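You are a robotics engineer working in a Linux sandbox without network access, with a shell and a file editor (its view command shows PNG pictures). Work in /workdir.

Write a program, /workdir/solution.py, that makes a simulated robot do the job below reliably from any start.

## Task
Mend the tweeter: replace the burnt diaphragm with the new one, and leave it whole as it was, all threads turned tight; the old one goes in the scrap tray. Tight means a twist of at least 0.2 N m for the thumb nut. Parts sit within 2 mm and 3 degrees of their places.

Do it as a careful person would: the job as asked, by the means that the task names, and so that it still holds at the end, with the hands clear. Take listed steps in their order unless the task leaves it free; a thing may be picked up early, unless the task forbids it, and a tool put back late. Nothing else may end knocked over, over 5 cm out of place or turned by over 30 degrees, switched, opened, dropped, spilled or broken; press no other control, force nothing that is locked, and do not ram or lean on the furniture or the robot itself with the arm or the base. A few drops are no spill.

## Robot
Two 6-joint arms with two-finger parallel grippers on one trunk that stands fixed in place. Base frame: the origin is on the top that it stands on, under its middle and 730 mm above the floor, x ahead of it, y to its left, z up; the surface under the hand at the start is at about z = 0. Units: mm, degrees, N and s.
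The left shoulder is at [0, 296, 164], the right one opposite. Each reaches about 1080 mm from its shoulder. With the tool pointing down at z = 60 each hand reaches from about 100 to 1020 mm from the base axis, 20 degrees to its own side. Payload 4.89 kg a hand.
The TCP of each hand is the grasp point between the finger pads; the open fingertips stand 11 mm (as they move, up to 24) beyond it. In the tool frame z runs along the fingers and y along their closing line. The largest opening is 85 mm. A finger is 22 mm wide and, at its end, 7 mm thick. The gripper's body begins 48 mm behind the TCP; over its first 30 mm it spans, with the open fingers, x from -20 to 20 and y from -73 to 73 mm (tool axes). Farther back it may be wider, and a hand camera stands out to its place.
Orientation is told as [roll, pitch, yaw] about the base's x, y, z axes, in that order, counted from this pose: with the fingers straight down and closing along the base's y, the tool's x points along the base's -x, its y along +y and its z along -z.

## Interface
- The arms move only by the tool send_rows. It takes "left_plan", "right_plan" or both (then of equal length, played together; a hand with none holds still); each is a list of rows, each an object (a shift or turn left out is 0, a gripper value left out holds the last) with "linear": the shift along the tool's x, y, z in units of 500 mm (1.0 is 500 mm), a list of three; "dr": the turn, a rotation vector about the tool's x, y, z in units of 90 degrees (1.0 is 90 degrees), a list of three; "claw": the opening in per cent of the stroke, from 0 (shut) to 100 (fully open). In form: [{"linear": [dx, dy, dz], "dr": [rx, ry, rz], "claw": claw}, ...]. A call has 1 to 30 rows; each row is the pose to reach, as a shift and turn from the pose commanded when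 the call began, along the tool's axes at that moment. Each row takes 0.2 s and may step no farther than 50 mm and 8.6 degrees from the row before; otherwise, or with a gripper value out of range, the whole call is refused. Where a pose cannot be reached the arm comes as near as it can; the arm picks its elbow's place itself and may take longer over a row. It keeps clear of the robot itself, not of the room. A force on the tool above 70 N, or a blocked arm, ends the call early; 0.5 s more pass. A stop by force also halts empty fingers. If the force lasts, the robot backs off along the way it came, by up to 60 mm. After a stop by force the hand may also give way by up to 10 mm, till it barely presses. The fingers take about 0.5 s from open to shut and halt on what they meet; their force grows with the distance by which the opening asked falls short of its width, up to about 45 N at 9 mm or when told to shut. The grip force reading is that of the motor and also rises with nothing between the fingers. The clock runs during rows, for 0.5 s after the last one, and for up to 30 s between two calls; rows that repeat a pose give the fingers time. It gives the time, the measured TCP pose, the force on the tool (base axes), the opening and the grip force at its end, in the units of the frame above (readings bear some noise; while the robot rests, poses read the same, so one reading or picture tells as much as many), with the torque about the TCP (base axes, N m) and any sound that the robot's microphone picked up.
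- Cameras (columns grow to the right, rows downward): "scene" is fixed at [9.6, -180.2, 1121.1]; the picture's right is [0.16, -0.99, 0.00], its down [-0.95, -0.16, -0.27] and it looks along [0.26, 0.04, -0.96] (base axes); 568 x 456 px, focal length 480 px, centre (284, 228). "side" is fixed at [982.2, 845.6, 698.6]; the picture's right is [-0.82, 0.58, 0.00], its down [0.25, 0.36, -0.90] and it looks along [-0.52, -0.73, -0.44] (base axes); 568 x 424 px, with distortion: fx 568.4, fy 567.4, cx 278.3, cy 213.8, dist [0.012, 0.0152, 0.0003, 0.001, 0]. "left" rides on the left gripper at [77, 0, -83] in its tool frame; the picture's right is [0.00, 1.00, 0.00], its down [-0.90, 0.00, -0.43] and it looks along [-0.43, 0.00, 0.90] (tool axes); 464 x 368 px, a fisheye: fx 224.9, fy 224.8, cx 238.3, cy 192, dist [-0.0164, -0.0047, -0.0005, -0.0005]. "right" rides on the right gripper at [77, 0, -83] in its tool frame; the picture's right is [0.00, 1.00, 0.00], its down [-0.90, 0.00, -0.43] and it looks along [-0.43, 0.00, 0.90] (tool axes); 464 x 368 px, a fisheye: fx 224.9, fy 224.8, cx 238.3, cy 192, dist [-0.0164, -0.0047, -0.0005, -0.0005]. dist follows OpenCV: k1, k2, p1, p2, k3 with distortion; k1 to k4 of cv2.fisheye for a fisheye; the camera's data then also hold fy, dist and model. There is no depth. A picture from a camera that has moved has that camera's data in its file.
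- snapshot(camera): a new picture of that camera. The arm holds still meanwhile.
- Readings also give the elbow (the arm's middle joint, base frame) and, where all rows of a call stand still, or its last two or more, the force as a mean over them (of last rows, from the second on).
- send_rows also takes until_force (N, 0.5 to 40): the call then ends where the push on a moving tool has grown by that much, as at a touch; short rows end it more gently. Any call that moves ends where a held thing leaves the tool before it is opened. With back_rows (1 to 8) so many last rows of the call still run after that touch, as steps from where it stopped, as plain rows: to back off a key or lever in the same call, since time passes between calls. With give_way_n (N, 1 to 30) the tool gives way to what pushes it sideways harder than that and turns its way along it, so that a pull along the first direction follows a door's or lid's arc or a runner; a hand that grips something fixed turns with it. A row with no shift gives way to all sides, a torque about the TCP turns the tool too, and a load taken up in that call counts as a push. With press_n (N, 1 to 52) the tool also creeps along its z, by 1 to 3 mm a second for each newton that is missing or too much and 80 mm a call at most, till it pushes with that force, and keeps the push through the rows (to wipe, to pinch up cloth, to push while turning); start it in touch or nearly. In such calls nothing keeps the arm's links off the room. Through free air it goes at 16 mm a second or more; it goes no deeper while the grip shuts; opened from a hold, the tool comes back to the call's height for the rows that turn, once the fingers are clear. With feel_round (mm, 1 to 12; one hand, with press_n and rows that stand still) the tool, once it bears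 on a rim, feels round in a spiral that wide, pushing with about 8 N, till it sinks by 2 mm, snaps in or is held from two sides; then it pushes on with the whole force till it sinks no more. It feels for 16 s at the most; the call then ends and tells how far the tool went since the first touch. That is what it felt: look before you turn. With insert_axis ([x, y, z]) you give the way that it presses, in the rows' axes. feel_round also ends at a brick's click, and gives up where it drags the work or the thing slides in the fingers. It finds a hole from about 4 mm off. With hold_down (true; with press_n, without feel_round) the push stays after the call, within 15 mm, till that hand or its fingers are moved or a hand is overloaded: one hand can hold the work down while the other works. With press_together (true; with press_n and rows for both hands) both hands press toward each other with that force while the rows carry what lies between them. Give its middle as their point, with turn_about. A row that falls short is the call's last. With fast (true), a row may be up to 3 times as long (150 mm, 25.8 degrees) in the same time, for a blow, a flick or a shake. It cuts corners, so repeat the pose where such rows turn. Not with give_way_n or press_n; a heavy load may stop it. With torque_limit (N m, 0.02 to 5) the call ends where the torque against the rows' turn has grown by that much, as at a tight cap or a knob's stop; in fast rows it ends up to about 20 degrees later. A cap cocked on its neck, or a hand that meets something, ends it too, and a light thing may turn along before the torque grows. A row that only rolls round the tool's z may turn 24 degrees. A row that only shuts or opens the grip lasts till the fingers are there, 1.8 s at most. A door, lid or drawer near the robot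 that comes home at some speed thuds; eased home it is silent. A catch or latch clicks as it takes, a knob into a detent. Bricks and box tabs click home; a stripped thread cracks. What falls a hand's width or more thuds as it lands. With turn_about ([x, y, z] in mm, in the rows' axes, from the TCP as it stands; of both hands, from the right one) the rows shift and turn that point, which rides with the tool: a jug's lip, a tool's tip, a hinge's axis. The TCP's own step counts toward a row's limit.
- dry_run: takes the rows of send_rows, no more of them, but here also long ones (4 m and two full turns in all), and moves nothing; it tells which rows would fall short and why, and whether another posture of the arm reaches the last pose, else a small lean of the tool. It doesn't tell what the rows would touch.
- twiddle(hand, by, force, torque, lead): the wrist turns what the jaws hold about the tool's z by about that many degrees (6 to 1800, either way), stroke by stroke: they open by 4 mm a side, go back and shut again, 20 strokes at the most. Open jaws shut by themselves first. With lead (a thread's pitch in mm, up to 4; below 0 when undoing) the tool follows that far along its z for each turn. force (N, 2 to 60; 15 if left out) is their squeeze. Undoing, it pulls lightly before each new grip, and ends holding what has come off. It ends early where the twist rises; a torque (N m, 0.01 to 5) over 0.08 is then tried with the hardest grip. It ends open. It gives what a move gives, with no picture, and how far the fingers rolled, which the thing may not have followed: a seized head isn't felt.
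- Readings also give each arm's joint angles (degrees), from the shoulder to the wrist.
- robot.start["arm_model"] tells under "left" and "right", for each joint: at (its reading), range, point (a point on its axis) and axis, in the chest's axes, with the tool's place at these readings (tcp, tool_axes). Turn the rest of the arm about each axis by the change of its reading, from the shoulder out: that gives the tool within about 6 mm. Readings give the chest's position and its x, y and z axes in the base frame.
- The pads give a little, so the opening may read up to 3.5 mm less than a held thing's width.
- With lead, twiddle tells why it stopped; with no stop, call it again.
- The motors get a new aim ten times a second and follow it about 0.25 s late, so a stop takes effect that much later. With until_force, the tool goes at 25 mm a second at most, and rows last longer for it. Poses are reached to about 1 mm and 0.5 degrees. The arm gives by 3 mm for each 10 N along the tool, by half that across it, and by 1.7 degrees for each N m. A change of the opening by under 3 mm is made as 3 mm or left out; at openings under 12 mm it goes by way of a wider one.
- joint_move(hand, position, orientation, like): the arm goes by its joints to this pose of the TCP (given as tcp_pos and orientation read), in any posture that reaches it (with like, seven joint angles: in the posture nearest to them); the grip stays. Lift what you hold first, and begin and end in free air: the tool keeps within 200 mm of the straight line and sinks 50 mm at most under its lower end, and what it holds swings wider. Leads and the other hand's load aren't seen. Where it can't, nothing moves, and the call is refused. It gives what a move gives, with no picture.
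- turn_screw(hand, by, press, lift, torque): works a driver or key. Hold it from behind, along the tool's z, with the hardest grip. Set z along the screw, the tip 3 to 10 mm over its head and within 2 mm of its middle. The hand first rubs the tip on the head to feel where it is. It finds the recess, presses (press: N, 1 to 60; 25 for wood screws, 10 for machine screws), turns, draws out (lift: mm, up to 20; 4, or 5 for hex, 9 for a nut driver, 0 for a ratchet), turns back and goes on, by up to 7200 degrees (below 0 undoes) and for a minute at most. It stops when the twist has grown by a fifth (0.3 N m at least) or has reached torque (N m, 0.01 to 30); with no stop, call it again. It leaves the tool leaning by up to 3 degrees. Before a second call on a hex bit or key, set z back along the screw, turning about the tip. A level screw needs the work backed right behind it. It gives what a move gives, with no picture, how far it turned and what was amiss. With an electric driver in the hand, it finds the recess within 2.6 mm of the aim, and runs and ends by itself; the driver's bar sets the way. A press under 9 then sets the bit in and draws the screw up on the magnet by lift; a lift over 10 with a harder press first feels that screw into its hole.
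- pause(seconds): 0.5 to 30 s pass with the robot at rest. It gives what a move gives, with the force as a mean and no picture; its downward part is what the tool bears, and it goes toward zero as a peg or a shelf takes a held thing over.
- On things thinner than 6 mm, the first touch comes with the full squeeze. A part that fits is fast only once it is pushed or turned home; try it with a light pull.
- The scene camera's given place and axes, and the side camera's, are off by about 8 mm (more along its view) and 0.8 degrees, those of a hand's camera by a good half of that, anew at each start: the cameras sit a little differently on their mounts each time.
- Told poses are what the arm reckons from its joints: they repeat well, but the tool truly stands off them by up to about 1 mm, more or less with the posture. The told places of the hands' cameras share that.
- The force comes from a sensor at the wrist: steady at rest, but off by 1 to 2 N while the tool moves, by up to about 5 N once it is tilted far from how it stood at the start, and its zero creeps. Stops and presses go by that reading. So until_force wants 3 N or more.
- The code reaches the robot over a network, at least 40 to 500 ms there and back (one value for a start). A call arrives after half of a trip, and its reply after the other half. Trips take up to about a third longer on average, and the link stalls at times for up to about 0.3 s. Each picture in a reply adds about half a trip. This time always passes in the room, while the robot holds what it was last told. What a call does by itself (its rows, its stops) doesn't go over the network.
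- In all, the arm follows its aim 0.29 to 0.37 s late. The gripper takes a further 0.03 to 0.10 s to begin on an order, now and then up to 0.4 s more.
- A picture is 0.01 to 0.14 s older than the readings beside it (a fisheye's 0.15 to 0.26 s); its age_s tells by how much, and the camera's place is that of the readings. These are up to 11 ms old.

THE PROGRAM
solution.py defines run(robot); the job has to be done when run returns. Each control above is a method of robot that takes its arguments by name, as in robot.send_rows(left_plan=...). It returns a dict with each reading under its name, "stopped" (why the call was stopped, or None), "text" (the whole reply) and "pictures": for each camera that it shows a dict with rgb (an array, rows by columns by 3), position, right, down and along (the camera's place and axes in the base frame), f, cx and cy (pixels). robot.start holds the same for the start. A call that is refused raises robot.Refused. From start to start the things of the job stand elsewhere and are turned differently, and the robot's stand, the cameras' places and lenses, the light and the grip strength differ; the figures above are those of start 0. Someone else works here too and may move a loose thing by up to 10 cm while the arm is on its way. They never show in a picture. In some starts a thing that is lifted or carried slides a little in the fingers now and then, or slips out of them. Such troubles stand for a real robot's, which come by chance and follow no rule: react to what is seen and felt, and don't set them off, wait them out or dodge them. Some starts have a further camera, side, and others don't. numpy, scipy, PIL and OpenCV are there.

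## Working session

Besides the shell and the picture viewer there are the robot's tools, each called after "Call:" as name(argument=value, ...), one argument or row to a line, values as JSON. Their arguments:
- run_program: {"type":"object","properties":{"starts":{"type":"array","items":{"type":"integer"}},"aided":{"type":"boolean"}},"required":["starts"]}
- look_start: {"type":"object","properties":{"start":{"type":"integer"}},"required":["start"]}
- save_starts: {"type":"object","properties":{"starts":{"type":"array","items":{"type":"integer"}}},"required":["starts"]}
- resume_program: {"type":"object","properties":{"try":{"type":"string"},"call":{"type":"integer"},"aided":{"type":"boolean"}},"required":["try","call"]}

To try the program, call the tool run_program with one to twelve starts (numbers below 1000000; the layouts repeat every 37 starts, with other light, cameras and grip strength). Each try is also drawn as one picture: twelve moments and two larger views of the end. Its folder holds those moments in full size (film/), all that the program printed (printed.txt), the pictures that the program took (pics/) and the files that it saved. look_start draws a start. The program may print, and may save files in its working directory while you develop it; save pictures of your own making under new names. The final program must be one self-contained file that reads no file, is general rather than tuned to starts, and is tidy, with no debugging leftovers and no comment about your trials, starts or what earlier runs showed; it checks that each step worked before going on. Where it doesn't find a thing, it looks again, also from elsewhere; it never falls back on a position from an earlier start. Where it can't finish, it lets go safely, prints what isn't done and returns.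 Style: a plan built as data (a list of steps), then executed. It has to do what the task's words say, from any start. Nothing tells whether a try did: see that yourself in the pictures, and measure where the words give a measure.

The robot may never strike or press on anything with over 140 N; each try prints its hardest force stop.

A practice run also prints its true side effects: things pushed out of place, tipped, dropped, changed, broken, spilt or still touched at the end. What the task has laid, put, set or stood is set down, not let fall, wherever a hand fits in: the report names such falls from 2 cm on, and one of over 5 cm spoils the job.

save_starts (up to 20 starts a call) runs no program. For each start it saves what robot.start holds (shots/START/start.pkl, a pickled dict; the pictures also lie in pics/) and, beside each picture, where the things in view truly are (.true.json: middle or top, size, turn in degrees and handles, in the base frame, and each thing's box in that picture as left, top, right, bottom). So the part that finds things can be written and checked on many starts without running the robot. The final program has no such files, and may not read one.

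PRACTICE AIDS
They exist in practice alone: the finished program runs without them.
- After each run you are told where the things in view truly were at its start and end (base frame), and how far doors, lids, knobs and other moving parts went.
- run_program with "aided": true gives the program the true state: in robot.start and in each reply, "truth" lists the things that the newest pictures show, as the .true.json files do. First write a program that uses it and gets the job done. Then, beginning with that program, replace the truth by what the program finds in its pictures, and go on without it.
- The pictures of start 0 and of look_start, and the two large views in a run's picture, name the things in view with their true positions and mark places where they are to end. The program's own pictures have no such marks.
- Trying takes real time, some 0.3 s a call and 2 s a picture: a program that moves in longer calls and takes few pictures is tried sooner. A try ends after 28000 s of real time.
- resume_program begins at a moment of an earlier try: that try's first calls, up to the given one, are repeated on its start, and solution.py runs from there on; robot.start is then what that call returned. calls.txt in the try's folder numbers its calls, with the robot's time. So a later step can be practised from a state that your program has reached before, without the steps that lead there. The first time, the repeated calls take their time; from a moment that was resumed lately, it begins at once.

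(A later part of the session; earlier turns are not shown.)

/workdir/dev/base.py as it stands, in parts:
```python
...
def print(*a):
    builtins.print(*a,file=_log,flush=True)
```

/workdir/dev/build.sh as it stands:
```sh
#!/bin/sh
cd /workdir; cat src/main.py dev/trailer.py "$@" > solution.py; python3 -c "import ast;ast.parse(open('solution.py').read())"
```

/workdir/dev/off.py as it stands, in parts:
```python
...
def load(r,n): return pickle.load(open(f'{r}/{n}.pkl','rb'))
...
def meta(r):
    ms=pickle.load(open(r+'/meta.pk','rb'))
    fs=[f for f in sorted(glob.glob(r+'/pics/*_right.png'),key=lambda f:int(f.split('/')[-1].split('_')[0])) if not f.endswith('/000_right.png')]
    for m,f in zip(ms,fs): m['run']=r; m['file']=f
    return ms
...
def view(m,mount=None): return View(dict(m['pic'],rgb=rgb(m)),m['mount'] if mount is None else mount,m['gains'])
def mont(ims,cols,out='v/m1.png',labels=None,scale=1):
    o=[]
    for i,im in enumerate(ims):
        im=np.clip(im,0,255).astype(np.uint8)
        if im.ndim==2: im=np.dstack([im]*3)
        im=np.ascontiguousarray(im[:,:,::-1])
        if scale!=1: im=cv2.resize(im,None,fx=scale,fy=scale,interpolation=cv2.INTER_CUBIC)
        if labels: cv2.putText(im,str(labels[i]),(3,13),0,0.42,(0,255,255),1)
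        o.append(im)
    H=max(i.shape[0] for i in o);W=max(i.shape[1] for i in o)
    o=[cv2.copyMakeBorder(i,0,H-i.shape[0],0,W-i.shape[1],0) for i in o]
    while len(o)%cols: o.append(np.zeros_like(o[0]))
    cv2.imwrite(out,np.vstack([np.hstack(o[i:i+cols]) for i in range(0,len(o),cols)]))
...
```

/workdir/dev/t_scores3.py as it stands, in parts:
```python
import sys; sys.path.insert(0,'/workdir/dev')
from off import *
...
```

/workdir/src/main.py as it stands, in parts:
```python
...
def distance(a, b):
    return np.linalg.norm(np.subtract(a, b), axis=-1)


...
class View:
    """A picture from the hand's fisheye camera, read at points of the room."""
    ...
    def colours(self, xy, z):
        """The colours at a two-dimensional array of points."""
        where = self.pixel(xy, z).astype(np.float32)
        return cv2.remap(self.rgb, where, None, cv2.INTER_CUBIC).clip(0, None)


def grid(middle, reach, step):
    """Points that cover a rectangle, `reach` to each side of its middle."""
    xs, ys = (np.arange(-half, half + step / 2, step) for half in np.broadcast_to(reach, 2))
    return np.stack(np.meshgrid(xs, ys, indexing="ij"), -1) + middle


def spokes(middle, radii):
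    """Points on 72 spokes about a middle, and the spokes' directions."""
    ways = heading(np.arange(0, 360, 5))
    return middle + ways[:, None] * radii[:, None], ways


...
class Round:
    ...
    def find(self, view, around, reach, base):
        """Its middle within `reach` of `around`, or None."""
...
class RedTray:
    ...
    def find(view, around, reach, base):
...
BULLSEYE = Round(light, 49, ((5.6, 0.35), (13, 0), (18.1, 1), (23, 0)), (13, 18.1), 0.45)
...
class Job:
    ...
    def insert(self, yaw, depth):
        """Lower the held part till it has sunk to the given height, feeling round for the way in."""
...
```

Call:
run_program(
  starts=[736812,99607,162674,674810,957679,463411,26798,155899,634343,513929,57241,409973],
  aided=false,
)

```text
start 736812: the program ran to its end; ended at 1284 s after 712 calls; force stops 0; side effects: none; picture: runs/028_start736812/film.png
truly, at the start (base frame, mm): tweeter magnet middle [147.0, -154.0, 45.0], turned -123.0 degrees; diaphragm middle [410.0, 153.0, 15.0], turned -86.0 degrees; back cover middle [147.0, -154.0, 73.0], turned -123.0 degrees; thumb nut middle [186.0, -179.0, 96.0], turned -123.0 degrees; thumb nut middle [150.0, -108.0, 96.0], turned -123.0 degrees; thumb nut middle [106.0, -175.0, 96.0], turned -123.0 degrees; scrap top [208.0, 113.0, 4.0], turned -81.0 degrees; tweeter leaflet middle [594.0, 30.0, 133.0], turned -90.0 degrees; duster middle [411.0, -269.0, 17.0], its own corners [[500.0, -216.0, 1.0], [453.0, -267.0, 1.0], [425.0, -354.0, 2.0], [423.0, -280.0, 47.0]], 30% lying open; white spares tray middle [410.0, 153.0, 8.0], turned -86.0 degrees; red band t-shirt middle [268.0, -488.0, 27.0], its own corners (two of the hem, then the upper outer ends) [[188.0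, -450.0, 2.0], [296.0, -590.0, 2.0], [317.0, -529.0, 25.0], [260.0, -394.0, 1.0]], the middle of its top edge [347.0, -509.0, 2.0], 21% lying open; scrap tray middle [208.0, 113.0, 12.0], turned -81.0 degrees
truly, at the end (base frame, mm): tweeter magnet middle [146.0, -154.0, 45.0], turned -124.0 degrees; diaphragm middle [146.0, -154.0, 59.0], turned -60.0 degrees; back cover middle [146.0, -154.0, 73.0], turned -124.0 degrees; thumb nut middle [184.0, -179.0, 96.0], turned -121.0 degrees; thumb nut middle [149.0, -108.0, 96.0], turned 124.0 degrees; thumb nut middle [105.0, -174.0, 96.0], turned 129.0 degrees; burnt diaphragm middle [209.0, 113.0, 15.0], turned -150.0 degrees; scrap top [208.0, 113.0, 4.0], turned -81.0 degrees; duster middle [411.0, -269.0, 17.0], its own corners [[500.0, -216.0, 1.0], [453.0, -267.0, 1.0], [425.0, -354.0, 2.0], [423.0, -280.0, 47.0]], 30% lying open; scrap tray middle [208.0, 113.0, 12.0], turned -81.0 degrees; red band t-shirt middle [268.0, -488.0, 27.0], its own corners (two of the hem, then the upper outer ends) [[188.0, -450.0, 2.0], [296.0, -590.0, 2.0], [317.0, -529.0, 25.0], [260.0, -394.0, 1.0]], the middle of its top edge [347.0, -509.0, 2.0], 21% lying open

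start 99607: the program ran to its end; ended at 1155 s after 705 calls; force stops 0; side effects: none; picture: runs/028_start99607/film.png
truly, at the start (base frame, mm): tweeter magnet middle [235.0, -109.0, 45.0], turned -79.0 degrees; diaphragm middle [400.0, 164.0, 15.0], turned -82.0 degrees; back cover middle [235.0, -109.0, 73.0], turned -79.0 degrees; thumb nut middle [280.0, -100.0, 96.0], turned -79.0 degrees; thumb nut middle [204.0, -75.0, 96.0], turned -79.0 degrees; thumb nut middle [220.0, -153.0, 96.0], turned -79.0 degrees; scrap top [209.0, 152.0, 4.0], turned -92.0 degrees; tweeter leaflet middle [587.0, 45.0, 133.0], turned -90.0 degrees; white spares tray middle [400.0, 164.0, 8.0], turned -82.0 degrees; red band t-shirt middle [268.0, -487.0, 27.0], its own corners (two of the hem, then the upper outer ends) [[188.0, -450.0, 2.0], [296.0, -590.0, 2.0], [317.0, -529.0, 25.0], [260.0, -394.0, 1.0]], the middle of its top edge [347.0, -508.0, 2.0], 21% lying open; duster middle [411.0, -269.0, 17.0], its own corners [[501.0, -216.0, 1.0], [453.0, -267.0, 1.0], [425.0, -354.0, 2.0], [424.0, -280.0, 47.0]], 30% lying open
truly, at the end (base frame, mm): tweeter magnet middle [233.0, -109.0, 45.0], turned -80.0 degrees; diaphragm middle [233.0, -109.0, 59.0], turned -72.0 degrees; back cover middle [233.0, -108.0, 73.0], turned -80.0 degrees; thumb nut middle [278.0, -101.0, 96.0], turned -109.0 degrees; thumb nut middle [203.0, -74.0, 96.0], turned 176.0 degrees; thumb nut middle [218.0, -152.0, 96.0], turned -89.0 degrees; burnt diaphragm middle [209.0, 153.0, 15.0], turned -90.0 degrees; scrap top [209.0, 152.0, 4.0], turned -92.0 degrees; duster middle [411.0, -269.0, 17.0], its own corners [[501.0, -216.0, 1.0], [453.0, -267.0, 1.0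], [425.0, -354.0, 2.0], [424.0, -280.0, 47.0]], 30% lying open; scrap tray middle [209.0, 152.0, 12.0], turned -92.0 degrees

start 162674: the program ran to its end; ended at 1132 s after 730 calls; force stops 1, the hardest at 70 N; side effects: none; picture: runs/028_start162674/film.png
truly, at the start (base frame, mm): tweeter magnet middle [208.0, 9.0, 45.0], turned -96.0 degrees; diaphragm middle [398.0, 154.0, 15.0], turned -91.0 degrees; back cover middle [208.0, 9.0, 73.0], turned -96.0 degrees; thumb nut middle [254.0, 4.0, 96.0], turned -96.0 degrees; thumb nut middle [189.0, 51.0, 96.0], turned -96.0 degrees; thumb nut middle [181.0, -29.0, 96.0], turned -96.0 degrees; scrap top [201.0, 170.0, 4.0], turned -86.0 degrees; tweeter leaflet middle [591.0, 39.0, 133.0], turned -88.0 degrees; white spares tray middle [398.0, 154.0, 8.0], turned -91.0 degrees; duster middle [411.0, -269.0, 17.0], its own corners [[501.0, -216.0, 1.0], [453.0, -267.0, 1.0], [425.0, -354.0, 2.0], [424.0, -280.0, 47.0]], 30% lying open
truly, at the end (base frame, mm): tweeter magnet middle [206.0, 9.0, 45.0], turned -98.0 degrees; diaphragm middle [206.0, 9.0, 59.0], turned -98.0 degrees; back cover middle [206.0, 10.0, 73.0], turned -97.0 degrees; thumb nut middle [252.0, 3.0, 96.0], turned 154.0 degrees; thumb nut middle [189.0, 52.0, 96.0], turned -31.0 degrees; thumb nut middle [178.0, -27.0, 96.0], turned 149.0 degrees; burnt diaphragm middle [202.0, 171.0, 15.0], turned -90.0 degrees; scrap top [201.0, 170.0, 4.0], turned -86.0 degrees; scrap tray middle [201.0, 170.0, 12.0], turned -86.0 degrees; white spares tray middle [398.0, 154.0, 8.0], turned -91.0 degrees; tweeter leaflet middle [591.0, 39.0, 133.0], turned -88.0 degrees; string wax stick middle [-35.0, 110.0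, 28.0], turned 163.0 degrees; duster middle [411.0, -269.0, 17.0], its own corners [[501.0, -216.0, 1.0], [453.0, -267.0, 1.0], [425.0, -354.0, 2.0], [424.0, -280.0, 47.0]], 30% lying open

start 674810: the program ran to its end; ended at 1305 s after 832 calls; force stops 0; side effects: none; picture: runs/028_start674810/film.png
truly, at the start (base frame, mm): tweeter magnet middle [136.0, -103.0, 45.0], turned -100.0 degrees; diaphragm middle [393.0, 177.0, 15.0], turned -90.0 degrees; back cover middle [136.0, -103.0, 73.0], turned -100.0 degrees; thumb nut middle [182.0, -111.0, 96.0], turned -100.0 degrees; thumb nut middle [121.0, -60.0, 96.0], turned -100.0 degrees; thumb nut middle [107.0, -138.0, 96.0], turned -100.0 degrees; scrap top [235.0, 225.0, 4.0], turned -102.0 degrees; tweeter leaflet middle [592.0, 30.0, 133.0], turned -90.0 degrees; white spares tray middle [393.0, 177.0, 8.0], turned -90.0 degrees; red band t-shirt middle [268.0, -488.0, 27.0], its own corners (two of the hem, then the upper outer ends) [[188.0, -450.0, 2.0], [296.0, -590.0, 2.0], [317.0, -529.0, 25.0], [260.0, -394.0, 1.0]], the middle of its top edge [347.0, -509.0, 2.0], 21% lying open; duster middle [411.0, -269.0, 17.0], its own corners [[500.0, -216.0, 1.0], [453.0, -267.0, 1.0], [425.0, -354.0, 2.0], [423.0, -280.0, 47.0]], 30% lying open
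truly, at the end (base frame, mm): tweeter magnet middle [135.0, -102.0, 45.0], turned -100.0 degrees; diaphragm middle [135.0, -102.0, 59.0], turned -100.0 degrees; back cover middle [134.0, -102.0, 73.0], turned -100.0 degrees; thumb nut middle [180.0, -110.0, 96.0], turned 134.0 degrees; thumb nut middle [120.0, -59.0, 96.0], turned 29.0 degrees; thumb nut middle [105.0, -137.0, 96.0], turned 150.0 degrees; burnt diaphragm middle [236.0, 226.0, 15.0], turned -90.0 degrees; scrap top [235.0, 225.0, 4.0], turned -102.0 degrees; duster middle [411.0, -269.0, 17.0], its own corners [[500.0, -216.0, 1.0], [453.0, -267.0, 1.0], [425.0, -354.0, 2.0], [423.0, -280.0, 47.0]], 30% lying open; string wax stick middle [-35.0, 110.0, 28.0], turned 163.0 degrees

start 957679: the program ran to its end; ended at 1294 s after 745 calls; force stops 0; side effects: none; picture: runs/028_start957679/film.png
truly, at the start (base frame, mm): tweeter magnet middle [352.0, -57.0, 45.0], turned -88.0 degrees; diaphragm middle [394.0, 167.0, 15.0], turned -91.0 degrees; back cover middle [352.0, -57.0, 73.0], turned -88.0 degrees; thumb nut middle [398.0, -55.0, 96.0], turned -88.0 degrees; thumb nut middle [327.0, -19.0, 96.0], turned -88.0 degrees; thumb nut middle [331.0, -98.0, 96.0], turned -88.0 degrees; scrap top [205.0, 154.0, 4.0], turned -101.0 degrees; tweeter leaflet middle [587.0, 11.0, 133.0], turned -91.0 degrees; white spares tray middle [394.0, 167.0, 8.0], turned -91.0 degrees; duster middle [411.0, -269.0, 17.0], its own corners [[500.0, -216.0, 1.0], [453.0, -267.0, 1.0], [425.0, -354.0, 2.0], [423.0, -280.0, 47.0]], 30% lying open
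truly, at the end (base frame, mm): tweeter magnet middle [351.0, -56.0, 45.0], turned -88.0 degrees; diaphragm middle [350.0, -56.0, 59.0], turned -88.0 degrees; back cover middle [351.0, -55.0, 73.0], turned -87.0 degrees; thumb nut middle [397.0, -54.0, 96.0], turned -94.0 degrees; thumb nut middle [326.0, -17.0, 96.0], turned -150.0 degrees; thumb nut middle [329.0, -97.0, 96.0], turned -96.0 degrees; burnt diaphragm middle [204.0, 154.0, 15.0], turned -90.0 degrees; scrap top [205.0, 154.0, 4.0], turned -101.0 degrees; duster middle [411.0, -269.0, 17.0], its own corners [[500.0, -216.0, 1.0], [453.0, -267.0, 1.0], [425.0, -354.0, 2.0], [423.0, -280.0, 47.0]], 30% lying open; tweeter leaflet middle [587.0, 11.0, 133.0], turned -91.0 degrees; white spares tray middle [394.0, 167.0, 8.0], turned -91.0 degrees; scrap tray middle [205.0, 154.0, 12.0], turned -101.0 degrees

start 463411: the program ran to its end; ended at 1118 s after 649 calls; force stops 0; side effects: none; picture: runs/028_start463411/film.png
truly, at the start (base frame, mm): tweeter magnet middle [294.0, -123.0, 45.0], turned -97.0 degrees; diaphragm middle [402.0, 199.0, 15.0], turned -79.0 degrees; back cover middle [294.0, -123.0, 73.0], turned -97.0 degrees; thumb nut middle [339.0, -129.0, 96.0], turned -97.0 degrees; thumb nut middle [276.0, -81.0, 96.0], turned -97.0 degrees; thumb nut middle [266.0, -160.0, 96.0], turned -97.0 degrees; scrap top [206.0, 171.0, 4.0], turned -119.0 degrees; tweeter leaflet middle [594.0, 30.0, 133.0], turned -90.0 degrees; duster middle [411.0, -269.0, 17.0], its own corners [[500.0, -216.0, 1.0], [453.0, -267.0, 1.0], [425.0, -354.0, 2.0], [423.0, -280.0, 47.0]], 30% lying open; white spares tray middle [402.0, 199.0, 8.0], turned -79.0 degrees; red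 band t-shirt middle [268.0, -488.0, 27.0], its own corners (two of the hem, then the upper outer ends) [[188.0, -450.0, 2.0], [296.0, -590.0, 2.0], [317.0, -529.0, 25.0], [260.0, -394.0, 1.0]], the middle of its top edge [347.0, -509.0, 2.0], 21% lying open
truly, at the end (base frame, mm): tweeter magnet middle [294.0, -124.0, 45.0], turned -100.0 degrees; diaphragm middle [293.0, -124.0, 59.0], turned -89.0 degrees; back cover middle [294.0, -124.0, 73.0], turned -100.0 degrees; thumb nut middle [339.0, -132.0, 96.0], turned -71.0 degrees; thumb nut middle [277.0, -81.0, 96.0], turned -112.0 degrees; thumb nut middle [264.0, -159.0, 96.0], turned -7.0 degrees; burnt diaphragm middle [205.0, 170.0, 15.0], turned -90.0 degrees; scrap top [206.0, 171.0, 4.0], turned -119.0 degrees; duster middle [411.0, -269.0, 17.0], its own corners [[500.0, -216.0, 1.0], [453.0, -267.0, 1.0], [425.0, -354.0, 2.0], [423.0, -280.0, 47.0]], 30% lying open; tweeter leaflet middle [594.0, 30.0, 133.0], turned -90.0 degrees

start 26798: the program ran to its end; ended at 1119 s after 651 calls; force stops 0; side effects: none; picture: runs/028_start26798/film.png
truly, at the start (base frame, mm): tweeter magnet middle [209.0, -23.0, 45.0], turned -130.0 degrees; diaphragm middle [407.0, 152.0, 15.0], turned -97.0 degrees; back cover middle [209.0, -23.0, 73.0], turned -130.0 degrees; thumb nut middle [245.0, -53.0, 96.0], turned -130.0 degrees; thumb nut middle [218.0, 22.0, 96.0], turned -130.0 degrees; thumb nut middle [166.0, -39.0, 96.0], turned -130.0 degrees; scrap top [220.0, 203.0, 4.0], turned -92.0 degrees; tweeter leaflet middle [594.0, 30.0, 133.0], turned -90.0 degrees; duster middle [411.0, -269.0, 17.0], its own corners [[500.0, -216.0, 1.0], [453.0, -267.0, 1.0],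 [425.0, -354.0, 2.0], [423.0, -280.0, 47.0]], 30% lying open; white spares tray middle [407.0, 152.0, 8.0], turned -97.0 degrees
truly, at the end (base frame, mm): tweeter magnet middle [209.0, -24.0, 45.0], turned -131.0 degrees; diaphragm middle [209.0, -23.0, 59.0], turned -78.0 degrees; back cover middle [209.0, -23.0, 73.0], turned -131.0 degrees; thumb nut middle [244.0, -54.0, 96.0], turned 124.0 degrees; thumb nut middle [217.0, 22.0, 96.0], turned 117.0 degrees; thumb nut middle [165.0, -39.0, 96.0], turned 111.0 degrees; burnt diaphragm middle [220.0, 203.0, 15.0], turned -150.0 degrees; scrap top [220.0, 203.0, 4.0], turned -92.0 degrees; scrap tray middle [220.0, 203.0, 12.0], turned -92.0 degrees; duster middle [411.0, -269.0, 17.0], its own corners [[500.0, -216.0, 1.0], [453.0, -267.0, 1.0], [425.0, -354.0, 2.0], [423.0, -280.0, 47.0]], 30% lying open; white spares tray middle [407.0, 152.0, 8.0], turned -97.0 degrees; tweeter leaflet middle [594.0, 30.0, 133.0], turned -90.0 degrees; string wax stick middle [-35.0, 110.0, 28.0], turned 163.0 degrees

start 155899: the program ran to its end; ended at 1436 s after 908 calls; force stops 0; side effects: none; picture: runs/028_start155899/film.png
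truly, at the start (base frame, mm): tweeter magnet middle [305.0, -84.0, 45.0], turned -150.0 degrees; diaphragm middle [404.0, 167.0, 15.0], turned -94.0 degrees; back cover middle [305.0, -84.0, 73.0], turned -150.0 degrees; thumb nut middle [328.0, -123.0, 96.0], turned -150.0 degrees; thumb nut middle [328.0, -44.0, 96.0], turned -150.0 degrees; thumb nut middle [259.0, -84.0, 96.0], turned -150.0 degrees; scrap top [187.0, 161.0, 4.0], turned -99.0 degrees; tweeter leaflet middle [592.0, 28.0, 133.0], turned -89.0 degrees; white spares tray middle [404.0, 167.0, 8.0], turned -94.0 degrees; duster middle [411.0, -269.0, 17.0], its own corners [[501.0, -216.0, 1.0], [453.0, -267.0, 1.0], [425.0, -354.0, 2.0], [424.0, -280.0, 47.0]], 30% lying open; red band t-shirt middle [268.0, -487.0, 27.0], its own corners (two of the hem, then the upper outer ends) [[188.0, -450.0, 2.0], [296.0, -590.0, 2.0], [317.0, -529.0, 25.0], [260.0, -394.0, 1.0]], the middle of its top edge [347.0, -508.0, 2.0], 21% lying open
truly, at the end (base frame, mm): tweeter magnet middle [307.0, -83.0, 45.0], turned -150.0 degrees; diaphragm middle [307.0, -83.0, 59.0], turned -94.0 degrees; back cover middle [308.0, -82.0, 73.0], turned -150.0 degrees; thumb nut middle [330.0, -122.0, 96.0], turned -65.0 degrees; thumb nut middle [330.0, -43.0, 96.0], turned -160.0 degrees; thumb nut middle [261.0, -82.0, 96.0], turned 161.0 degrees; burnt diaphragm middle [188.0, 162.0, 15.0], turned -150.0 degrees; scrap top [187.0, 161.0, 4.0], turned -99.0 degrees; duster middle [411.0, -269.0, 17.0], its own corners [[501.0, -216.0, 1.0], [453.0, -267.0, 1.0], [425.0, -354.0, 2.0], [424.0, -280.0, 47.0]], 30% lying open; tweeter leaflet middle [592.0, 28.0, 133.0], turned -89.0 degrees; white spares tray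 middle [404.0, 167.0, 8.0], turned -94.0 degrees

start 634343: the program ran to its end; ended at 1165 s after 684 calls; force stops 0; side effects: none; picture: runs/028_start634343/film.png
truly, at the start (base frame, mm): tweeter magnet middle [333.0, -46.0, 45.0], turned -86.0 degrees; diaphragm middle [390.0, 164.0, 15.0], turned -91.0 degrees; back cover middle [333.0, -46.0, 73.0], turned -86.0 degrees; thumb nut middle [378.0, -42.0, 96.0], turned -86.0 degrees; thumb nut middle [307.0, -7.0, 96.0], turned -86.0 degrees; thumb nut middle [312.0, -87.0, 96.0], turned -86.0 degrees; scrap top [218.0, 225.0, 4.0], turned -125.0 degrees; tweeter leaflet middle [589.0, 32.0, 133.0], turned -88.0 degrees; duster middle [411.0, -269.0, 17.0], its own corners [[500.0, -216.0, 1.0], [453.0, -267.0, 1.0], [425.0, -354.0, 2.0], [423.0, -280.0, 47.0]], 30% lying open; white spares tray middle [390.0, 164.0, 8.0], turned -91.0 degrees
truly, at the end (base frame, mm): tweeter magnet middle [333.0, -47.0, 45.0], turned -87.0 degrees; diaphragm middle [333.0, -47.0, 59.0], turned -58.0 degrees; back cover middle [333.0, -47.0, 73.0], turned -87.0 degrees; thumb nut middle [379.0, -45.0, 96.0], turned -94.0 degrees; thumb nut middle [308.0, -8.0, 96.0], turned 166.0 degrees; thumb nut middle [312.0, -88.0, 96.0], turned -95.0 degrees; burnt diaphragm middle [219.0, 225.0, 15.0], turned -90.0 degrees; scrap top [218.0, 225.0, 4.0], turned -125.0 degrees; duster middle [411.0, -269.0, 17.0], its own corners [[500.0, -216.0, 1.0], [453.0, -267.0, 1.0], [425.0, -354.0, 2.0], [423.0, -280.0, 47.0]], 30% lying open; tweeter leaflet middle [589.0, 32.0, 133.0], turned -88.0 degrees; white spares tray middle [390.0, 164.0, 8.0], turned -91.0 degrees

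start 513929: the program ran to its end; ended at 1133 s after 664 calls; force stops 0; side effects: none; picture: runs/028_start513929/film.png
truly, at the start (base frame, mm): tweeter magnet middle [335.0, -28.0, 45.0], turned -65.0 degrees; diaphragm middle [408.0, 166.0, 15.0], turned -90.0 degrees; back cover middle [335.0, -28.0, 73.0], turned -65.0 degrees; thumb nut middle [377.0, -9.0, 96.0], turned -65.0 degrees; thumb nut middle [297.0, -2.0, 96.0], turned -65.0 degrees; thumb nut middle [331.0, -74.0, 96.0], turned -65.0 degrees; scrap top [237.0, 160.0, 4.0], turned -71.0 degrees; duster middle [411.0, -269.0, 17.0], its own corners [[500.0, -216.0, 1.0], [453.0, -267.0, 1.0], [425.0, -354.0, 2.0], [423.0, -280.0, 47.0]], 30% lying open; tweeter leaflet middle [594.0, 30.0, 133.0], turned -90.0 degrees; white spares tray middle [408.0, 166.0, 8.0], turned -90.0 degrees; scrap tray middle [237.0, 160.0, 12.0], turned -71.0 degrees
truly, at the end (base frame, mm): tweeter magnet middle [332.0, -31.0, 45.0], turned -66.0 degrees; diaphragm middle [332.0, -31.0, 59.0], turned -66.0 degrees; back cover middle [332.0, -31.0, 73.0], turned -66.0 degrees; thumb nut middle [374.0, -12.0, 96.0], turned -87.0 degrees; thumb nut middle [295.0, -4.0, 96.0], turned -170.0 degrees; thumb nut middle [327.0, -76.0, 96.0], turned -72.0 degrees; burnt diaphragm middle [237.0, 160.0, 15.0], turned -90.0 degrees; scrap top [237.0, 160.0, 4.0], turned -71.0 degrees; tweeter leaflet middle [594.0, 30.0, 133.0], turned -90.0 degrees; duster middle [411.0, -269.0, 17.0], its own corners [[500.0, -216.0, 1.0], [453.0, -267.0, 1.0], [425.0, -354.0, 2.0], [423.0, -280.0, 47.0]], 30% lying open; scrap tray middle [237.0, 160.0, 12.0], turned -71.0 degrees; white spares tray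 middle [408.0, 166.0, 8.0], turned -90.0 degrees

start 57241: the program ran to its end; ended at 1025 s after 642 calls; force stops 0; side effects: none; picture: runs/028_start57241/film.png
truly, at the start (base frame, mm): tweeter magnet middle [208.0, -34.0, 45.0], turned -20.0 degrees; diaphragm middle [416.0, 185.0, 15.0], turned -89.0 degrees; back cover middle [208.0, -34.0, 73.0], turned -20.0 degrees; thumb nut middle [224.0, 9.0, 96.0], turned -20.0 degrees; thumb nut middle [163.0, -42.0, 96.0], turned -20.0 degrees; thumb nut middle [238.0, -70.0, 96.0], turned -20.0 degrees; scrap top [237.0, 197.0, 4.0], turned -72.0 degrees; tweeter leaflet middle [594.0, 30.0, 133.0], turned -90.0 degrees; duster middle [411.0, -269.0, 17.0], its own corners [[500.0, -216.0, 1.0], [453.0, -267.0, 1.0], [425.0, -354.0, 2.0], [423.0, -280.0, 47.0]], 30% lying open; white spares tray middle [416.0, 185.0, 8.0], turned -89.0 degrees; scrap tray middle [237.0, 197.0, 12.0], turned -72.0 degrees; red band t-shirt middle [268.0, -488.0, 27.0], its own corners (two of the hem, then the upper outer ends) [[188.0, -450.0, 2.0], [296.0, -590.0, 2.0], [317.0, -529.0, 25.0], [260.0, -394.0, 1.0]], the middle of its top edge [347.0, -509.0, 2.0], 21% lying open
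truly, at the end (base frame, mm): tweeter magnet middle [208.0, -37.0, 45.0], turned -22.0 degrees; diaphragm middle [208.0, -37.0, 59.0], turned -82.0 degrees; back cover middle [207.0, -38.0, 73.0], turned -22.0 degrees; thumb nut middle [225.0, 5.0, 96.0], turned -132.0 degrees; thumb nut middle [162.0, -43.0, 96.0], turned -137.0 degrees; thumb nut middle [236.0, -74.0, 96.0], turned -126.0 degrees; burnt diaphragm middle [237.0, 196.0, 15.0], turned -30.0 degrees; scrap top [237.0, 197.0, 4.0], turned -72.0 degrees; duster middle [411.0, -269.0, 17.0], its own corners [[500.0, -216.0, 1.0], [453.0, -267.0, 1.0], [425.0, -354.0, 2.0], [423.0, -280.0, 47.0]], 30% lying open; scrap tray middle [237.0, 197.0, 12.0], turned -72.0 degrees; tweeter leaflet middle [594.0, 30.0, 133.0], turned -90.0 degrees; string wax stick middle [-35.0, 110.0, 28.0], turned 163.0 degrees

start 409973: the program ran to its end; ended at 1216 s after 702 calls; force stops 0; side effects: none; picture: runs/028_start409973/film.png
truly, at the start (base frame, mm): tweeter magnet middle [311.0, -16.0, 45.0], turned -142.0 degrees; diaphragm middle [397.0, 216.0, 15.0], turned -80.0 degrees; back cover middle [311.0, -16.0, 73.0], turned -142.0 degrees; thumb nut middle [339.0, -53.0, 96.0], turned -142.0 degrees; thumb nut middle [328.0, 26.0, 96.0], turned -142.0 degrees; thumb nut middle [265.0, -23.0, 96.0], turned -142.0 degrees; scrap top [222.0, 172.0, 4.0], turned -107.0 degrees; tweeter leaflet middle [590.0, 26.0, 133.0], turned -91.0 degrees; duster middle [411.0, -269.0, 17.0], its own corners [[500.0, -216.0, 1.0], [453.0, -267.0, 1.0], [425.0, -354.0, 2.0], [423.0, -280.0, 47.0]], 30% lying open; white spares tray middle [397.0, 216.0, 8.0], turned -80.0 degrees
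truly, at the end (base frame, mm): tweeter magnet middle [310.0, -16.0, 45.0], turned -144.0 degrees; diaphragm middle [309.0, -16.0, 59.0], turned -74.0 degrees; back cover middle [309.0, -16.0, 73.0], turned -144.0 degrees; thumb nut middle [337.0, -53.0, 96.0], turned -151.0 degrees; thumb nut middle [328.0, 26.0, 96.0], turned 113.0 degrees; thumb nut middle [264.0, -21.0, 96.0], turned 111.0 degrees; burnt diaphragm middle [223.0, 174.0, 15.0], turned -150.0 degrees; scrap top [222.0, 172.0, 4.0], turned -107.0 degrees; tweeter leaflet middle [590.0, 26.0, 133.0], turned -91.0 degrees; duster middle [411.0, -269.0, 17.0], its own corners [[500.0, -216.0, 1.0], [453.0, -267.0, 1.0], [425.0, -354.0, 2.0], [423.0, -280.0, 47.0]], 30% lying open; scrap tray middle [222.0, 172.0, 12.0], turned -107.0 degrees; white spares tray middle [397.0, 216.0, 8.0], turned -80.0 degrees
```

```bash
cd /workdir; md5sum solution.py src/main.py; ls runs/028_start162674; wc -c runs/028_*/printed.txt | tail -13; head -c 1500 runs/028_start162674/calls.txt; echo; for r in runs/028_*; do echo $r; sed -E 's/^[0-9]+[^a-z]*//' $r/calls.txt | grep -oE "(held thing left the tool|force on the tool (above|over)[^;]*|blocked[^;]*|thud[^;]*|refused[^;]*)" | sort | uniq -c; done
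```

```text
aeeeb66dbbcc0c4ac3983c96c6fb5b51  solution.py
aeeeb66dbbcc0c4ac3983c96c6fb5b51  src/main.py
calls.txt
film
film.png
pics
printed.txt
solution.py
0 runs/028_start155899/printed.txt
0 runs/028_start162674/printed.txt
0 runs/028_start26798/printed.txt
0 runs/028_start409973/printed.txt
0 runs/028_start463411/printed.txt
0 runs/028_start513929/printed.txt
0 runs/028_start57241/printed.txt
0 runs/028_start634343/printed.txt
0 runs/028_start674810/printed.txt
0 runs/028_start736812/printed.txt
0 runs/028_start957679/printed.txt
0 runs/028_start99607/printed.txt
0 total
1 1.3 s send_rows
2 7.3 s send_rows
3 8.6 s send_rows
4 10.9 s send_rows
5 11.0 s snapshot
6 12.6 s send_rows
7 12.7 s snapshot
8 14.9 s send_rows
9 15.0 s snapshot
10 17.4 s send_rows
11 17.5 s snapshot
12 18.7 s send_rows
13 18.8 s snapshot
14 19.0 s dry_run
15 20.5 s send_rows
16 20.6 s snapshot
17 20.9 s dry_run
18 22.4 s send_rows
19 22.6 s snapshot
20 22.7 s dry_run
21 24.4 s send_rows
22 24.6 s snapshot
23 24.7 s dry_run
24 26.1 s send_rows
25 26.2 s snapshot
26 26.3 s dry_run
27 28.1 s send_rows
28 28.2 s snapshot
29 28.4 s dry_run
30 31.3 s send_rows
31 31.4 s snapshot
32 31.6 s dry_run
33 36.5 s send_rows
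34 36.6 s snapshot
35 36.8 s dry_run
36 39.5 s send_rows
37 39.6 s snapshot
38 39.8 s dry_run
39 42.4 s send_rows
40 42.5 s snapshot
41 45.2 s send_rows
42 45.3 s snapshot
43 47.5 s send_rows
44 47.6 s snapshot
45 48.8 s send_rows
46 48.9 s snapshot
47 50.9 s send_rows
48 51.0 s snapshot
49 52.2 s send_rows
50 52.4 s snapshot
51 55.0 s send_rows
52 55.1 s snapshot
53 56.9 s send_rows
54 57.0 s snapshot
55 58.6 s send_rows
56 58.8 s dry_run
57 59.9 s send_rows
58 63.4 s send_rows
59 64.5 s send_rows
60 65.9 s send_rows
61 67.2 s send_rows
62 69.5 s send_rows
63 70.7 s send_rows
64 73.8 s send_rows
65 74.9 s send_rows
66 78.1 s send_rows
67 79.2 s send_rows
68 82.3 s send_rows
69 83.5 s send_rows
70 86.6 s send_rows
71 87.7 s send_rows
72 90.9 s send_rows
73 92.0 s send_rows
74 95.1 s send_rows
75 96.3 s send_rows
76 99.5 s send_rows
77 100.6 s send_rows
78 103.8 s s
runs/028_start155899
runs/028_start162674
runs/028_start26798
runs/028_start409973
runs/028_start463411
runs/028_start513929
runs/028_start57241
runs/028_start634343
runs/028_start674810
runs/028_start736812
runs/028_start957679
runs/028_start99607
```

View /workdir/runs/028_start162674/film.png

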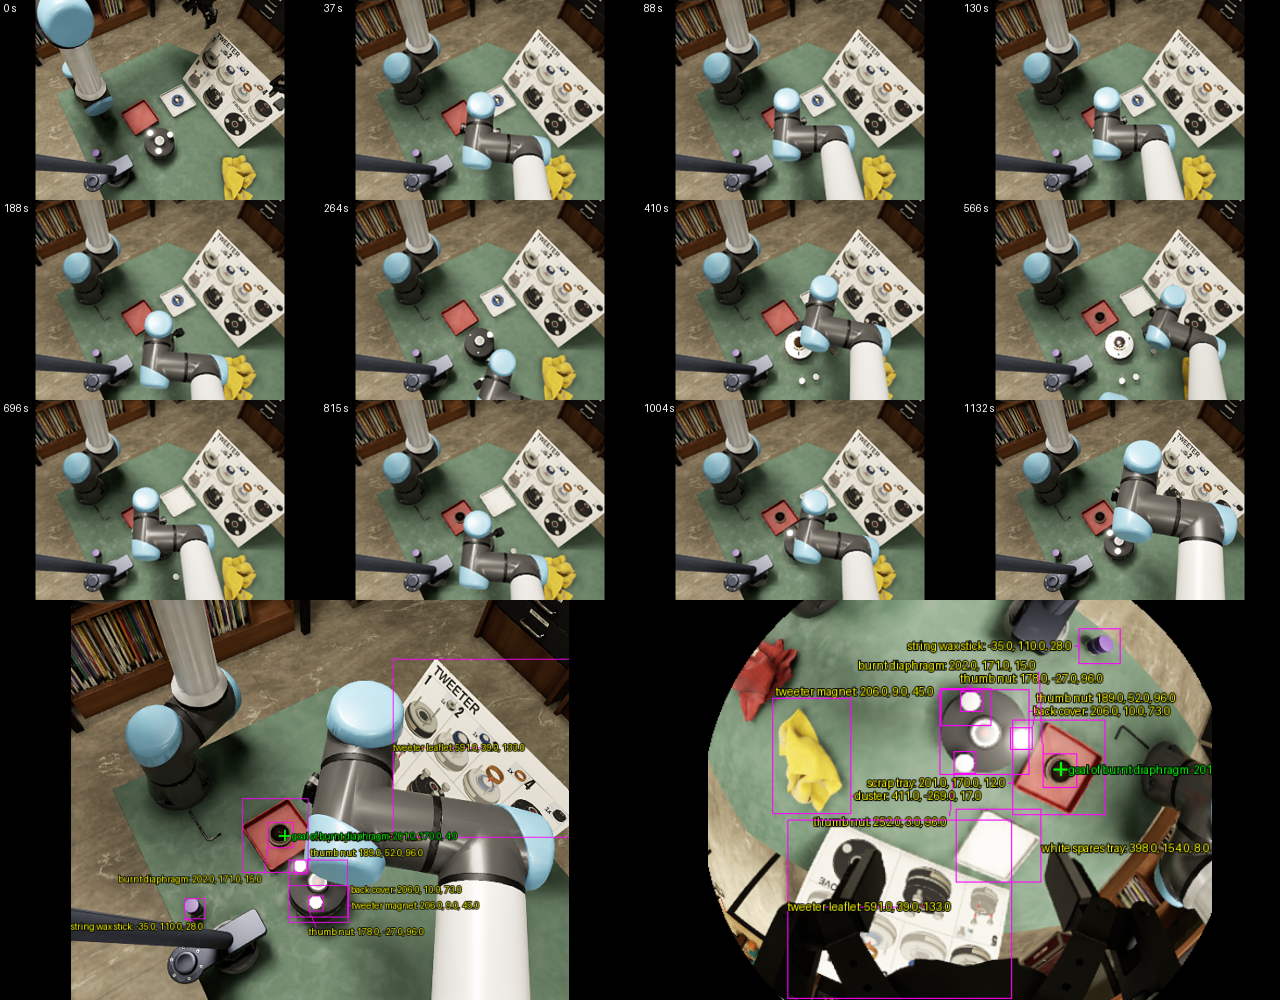

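```bash
cd /workdir; ls runs/028_start162674/pics | head -8; cat runs/028_start162674/pics/001_right.json 2>/dev/null | head -c 700; echo; cat > dev/t_final.py <<'E'
import sys,json; sys.path.insert(0,'/workdir/dev')
from off import *
ims=[];lab=[]
for r in sorted(glob.glob(f'runs/{sys.argv[1]}_*')):
    fs=sorted(glob.glob(r+'/pics/*_right.png'),key=lambda f:int(f.split('/')[-1].split('_')[0]))[1:]
    js=[json.load(open(f[:-4]+'.json')) for f in fs]
    snaps=[l.split() for l in open(r+'/calls.txt') if 'snapshot' in l]
    pos=np.array([j['position'] for j in js])
    high=[i for i in range(18,len(fs)) if pos[i,2]>300]
    print(r[4:],len(fs),len(snaps),'high views:',[(i,snaps[i][1]) for i in high if i-1 not in high])
    # the last view from above the tweeter that has no cover on
    mid=pos[-2,:2]; last=None
    for i in range(len(fs)):
        if distance(pos[i,:2],mid)<12 and 240<pos[i,2]<270:
            v=View(dict({k:np.array(x) if isinstance(x,list) else x for k,x in js[i].items()},rgb=cv2.imread(fs[i])[:,:,::-1]),np.zeros(6),np.ones(3))
            if v.colours(spokes(mid,np.array([36.]))[0],48).mean()>1.15*v.colours(spokes(mid,np.array([85.]))[0],0).mean() and BULLSEYE.find(v,mid,15,48) is None: last=v
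    ims.append(last.colours(grid(mid,75,0.5),60)[::-1,::-1] if last else np.zeros((301,301,3))); lab.append(r.split('start')[1])
mont(ims,4,'v/m1.png',lab)
E
OMP_NUM_THREADS=1 python3 dev/t_final.py 028
```

```text
000_left.json
000_left.png
000_right.json
000_right.png
000_scene.json
000_scene.png
000_side.json
000_side.png

/028_start155899 80 80 high views: [(61, '894.0')]
/028_start162674 77 77 high views: [(52, '579.4')]
/028_start26798 64 64 high views: []
/028_start409973 63 63 high views: []
/028_start463411 73 73 high views: [(30, '419.0')]
/028_start513929 63 63 high views: []
/028_start57241 63 63 high views: []
/028_start634343 78 78 high views: [(44, '520.9')]
/028_start674810 81 81 high views: [(59, '686.0')]
/028_start736812 68 68 high views: []
/028_start957679 78 78 high views: [(59, '813.2')]
/028_start99607 66 66 high views: []
```

View /workdir/v/m1.png

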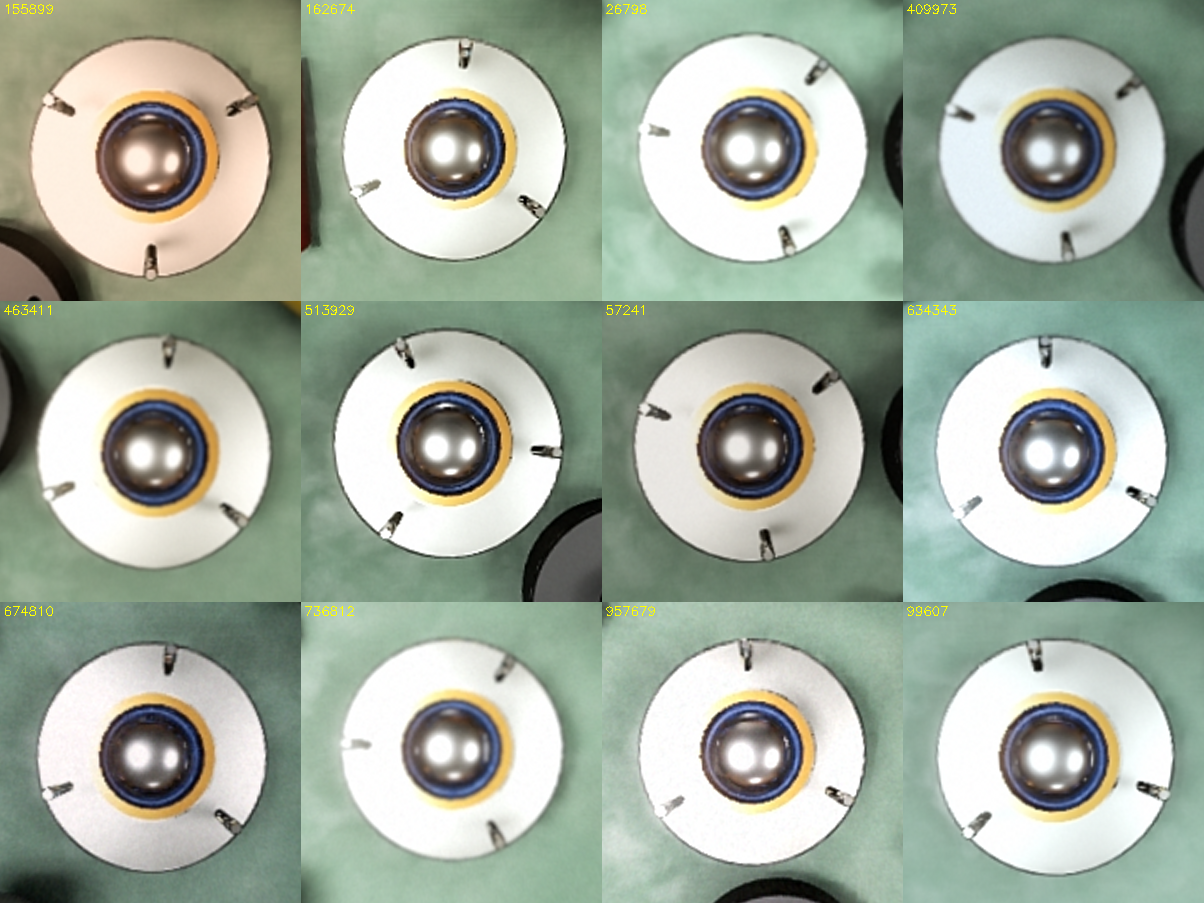

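```bash
cd /workdir; cat > dev/t_final2.py <<'E'
import sys,json; sys.path.insert(0,'/workdir/dev')
from off import *
ims=[];lab=[]
for n,i in ((162674,52),(155899,61),(463411,30),(634343,44),(674810,59),(957679,59)):
    r=f'runs/028_start{n}'
    fs=sorted(glob.glob(r+'/pics/*_right.png'),key=lambda f:int(f.split('/')[-1].split('_')[0]))[1:]
    snaps=[l.split() for l in open(r+'/calls.txt') if 'snapshot' in l]
    for k in (i-3,i-2,i-1,i):
        j=json.load(open(fs[k][:-4]+'.json'))
        im=cv2.imread(fs[k])[:,:,::-1]
        ims.append(cv2.resize(im,None,fx=0.68,fy=0.68,interpolation=cv2.INTER_AREA)); lab.append('%d c%s t%s z%.0f'%(n,snaps[k][0],snaps[k][1],j['position'][2]))
mont(ims[:12],4,'v/m1.png',lab[:12]); mont(ims[12:],4,'v/m2.png',lab[12:])
E
python3 dev/t_final2.py
```

```text
(no output)
```

View /workdir/v/m1.png

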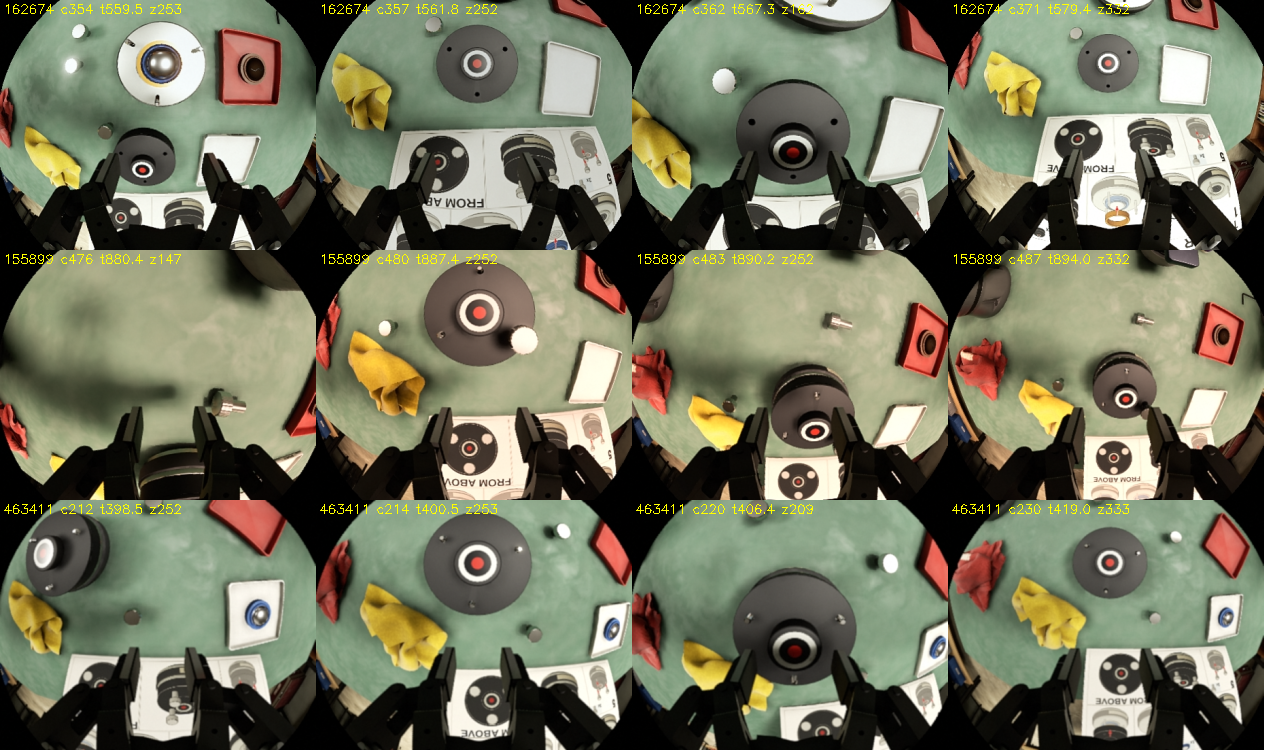

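View /workdir/v/m2.png

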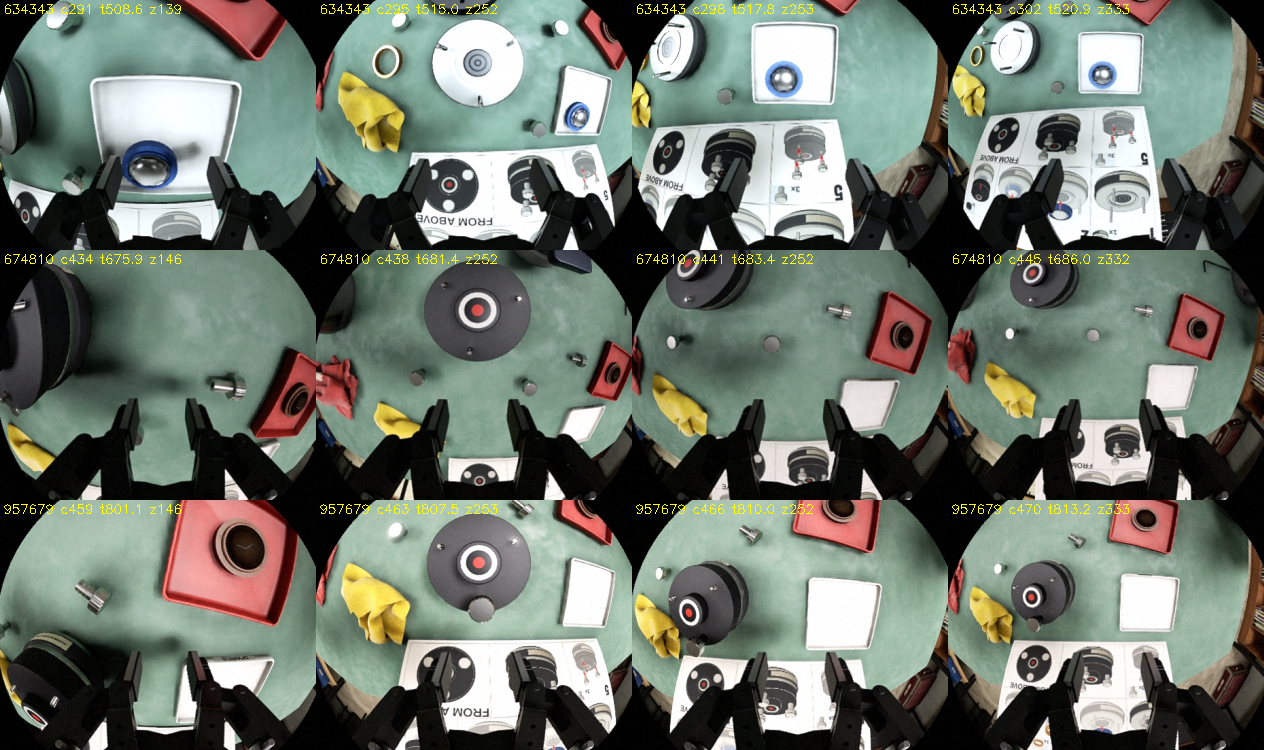

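```bash
cd /workdir; cp solution.py dev/final_028.py; sh dev/build.sh; sed -n 360,400p runs/028_start162674/calls.txt | tr '\n' ';'
```

```text
360 565.8 s send_rows;361 567.2 s send_rows;362 567.3 s snapshot;363 569.9 s send_rows;364 571.0 s send_rows;365 572.6 s send_rows;366 574.2 s send_rows;367 576.5 s send_rows;368 577.9 s send_rows;369 578.0 s dry_run;370 579.3 s send_rows;371 579.4 s snapshot;372 581.0 s send_rows;373 581.1 s snapshot;374 582.9 s send_rows;375 583.0 s snapshot;376 584.8 s send_rows;377 584.9 s snapshot;378 589.1 s dry_run;379 590.7 s send_rows;380 590.8 s snapshot;381 592.4 s send_rows;382 592.5 s snapshot;383 594.3 s send_rows;384 594.4 s snapshot;385 596.2 s send_rows;386 596.3 s snapshot;387 598.5 s send_rows;388 598.6 s snapshot;389 600.6 s send_rows;390 600.8 s snapshot;391 601.0 s dry_run;392 602.9 s send_rows;393 603.0 s snapshot;394 604.2 s send_rows;395 605.6 s send_rows;396 607.1 s send_rows;397 608.4 s send_rows;398 609.8 s send_rows;399 611.1 s send_rows;400 612.5 s send_rows;
```

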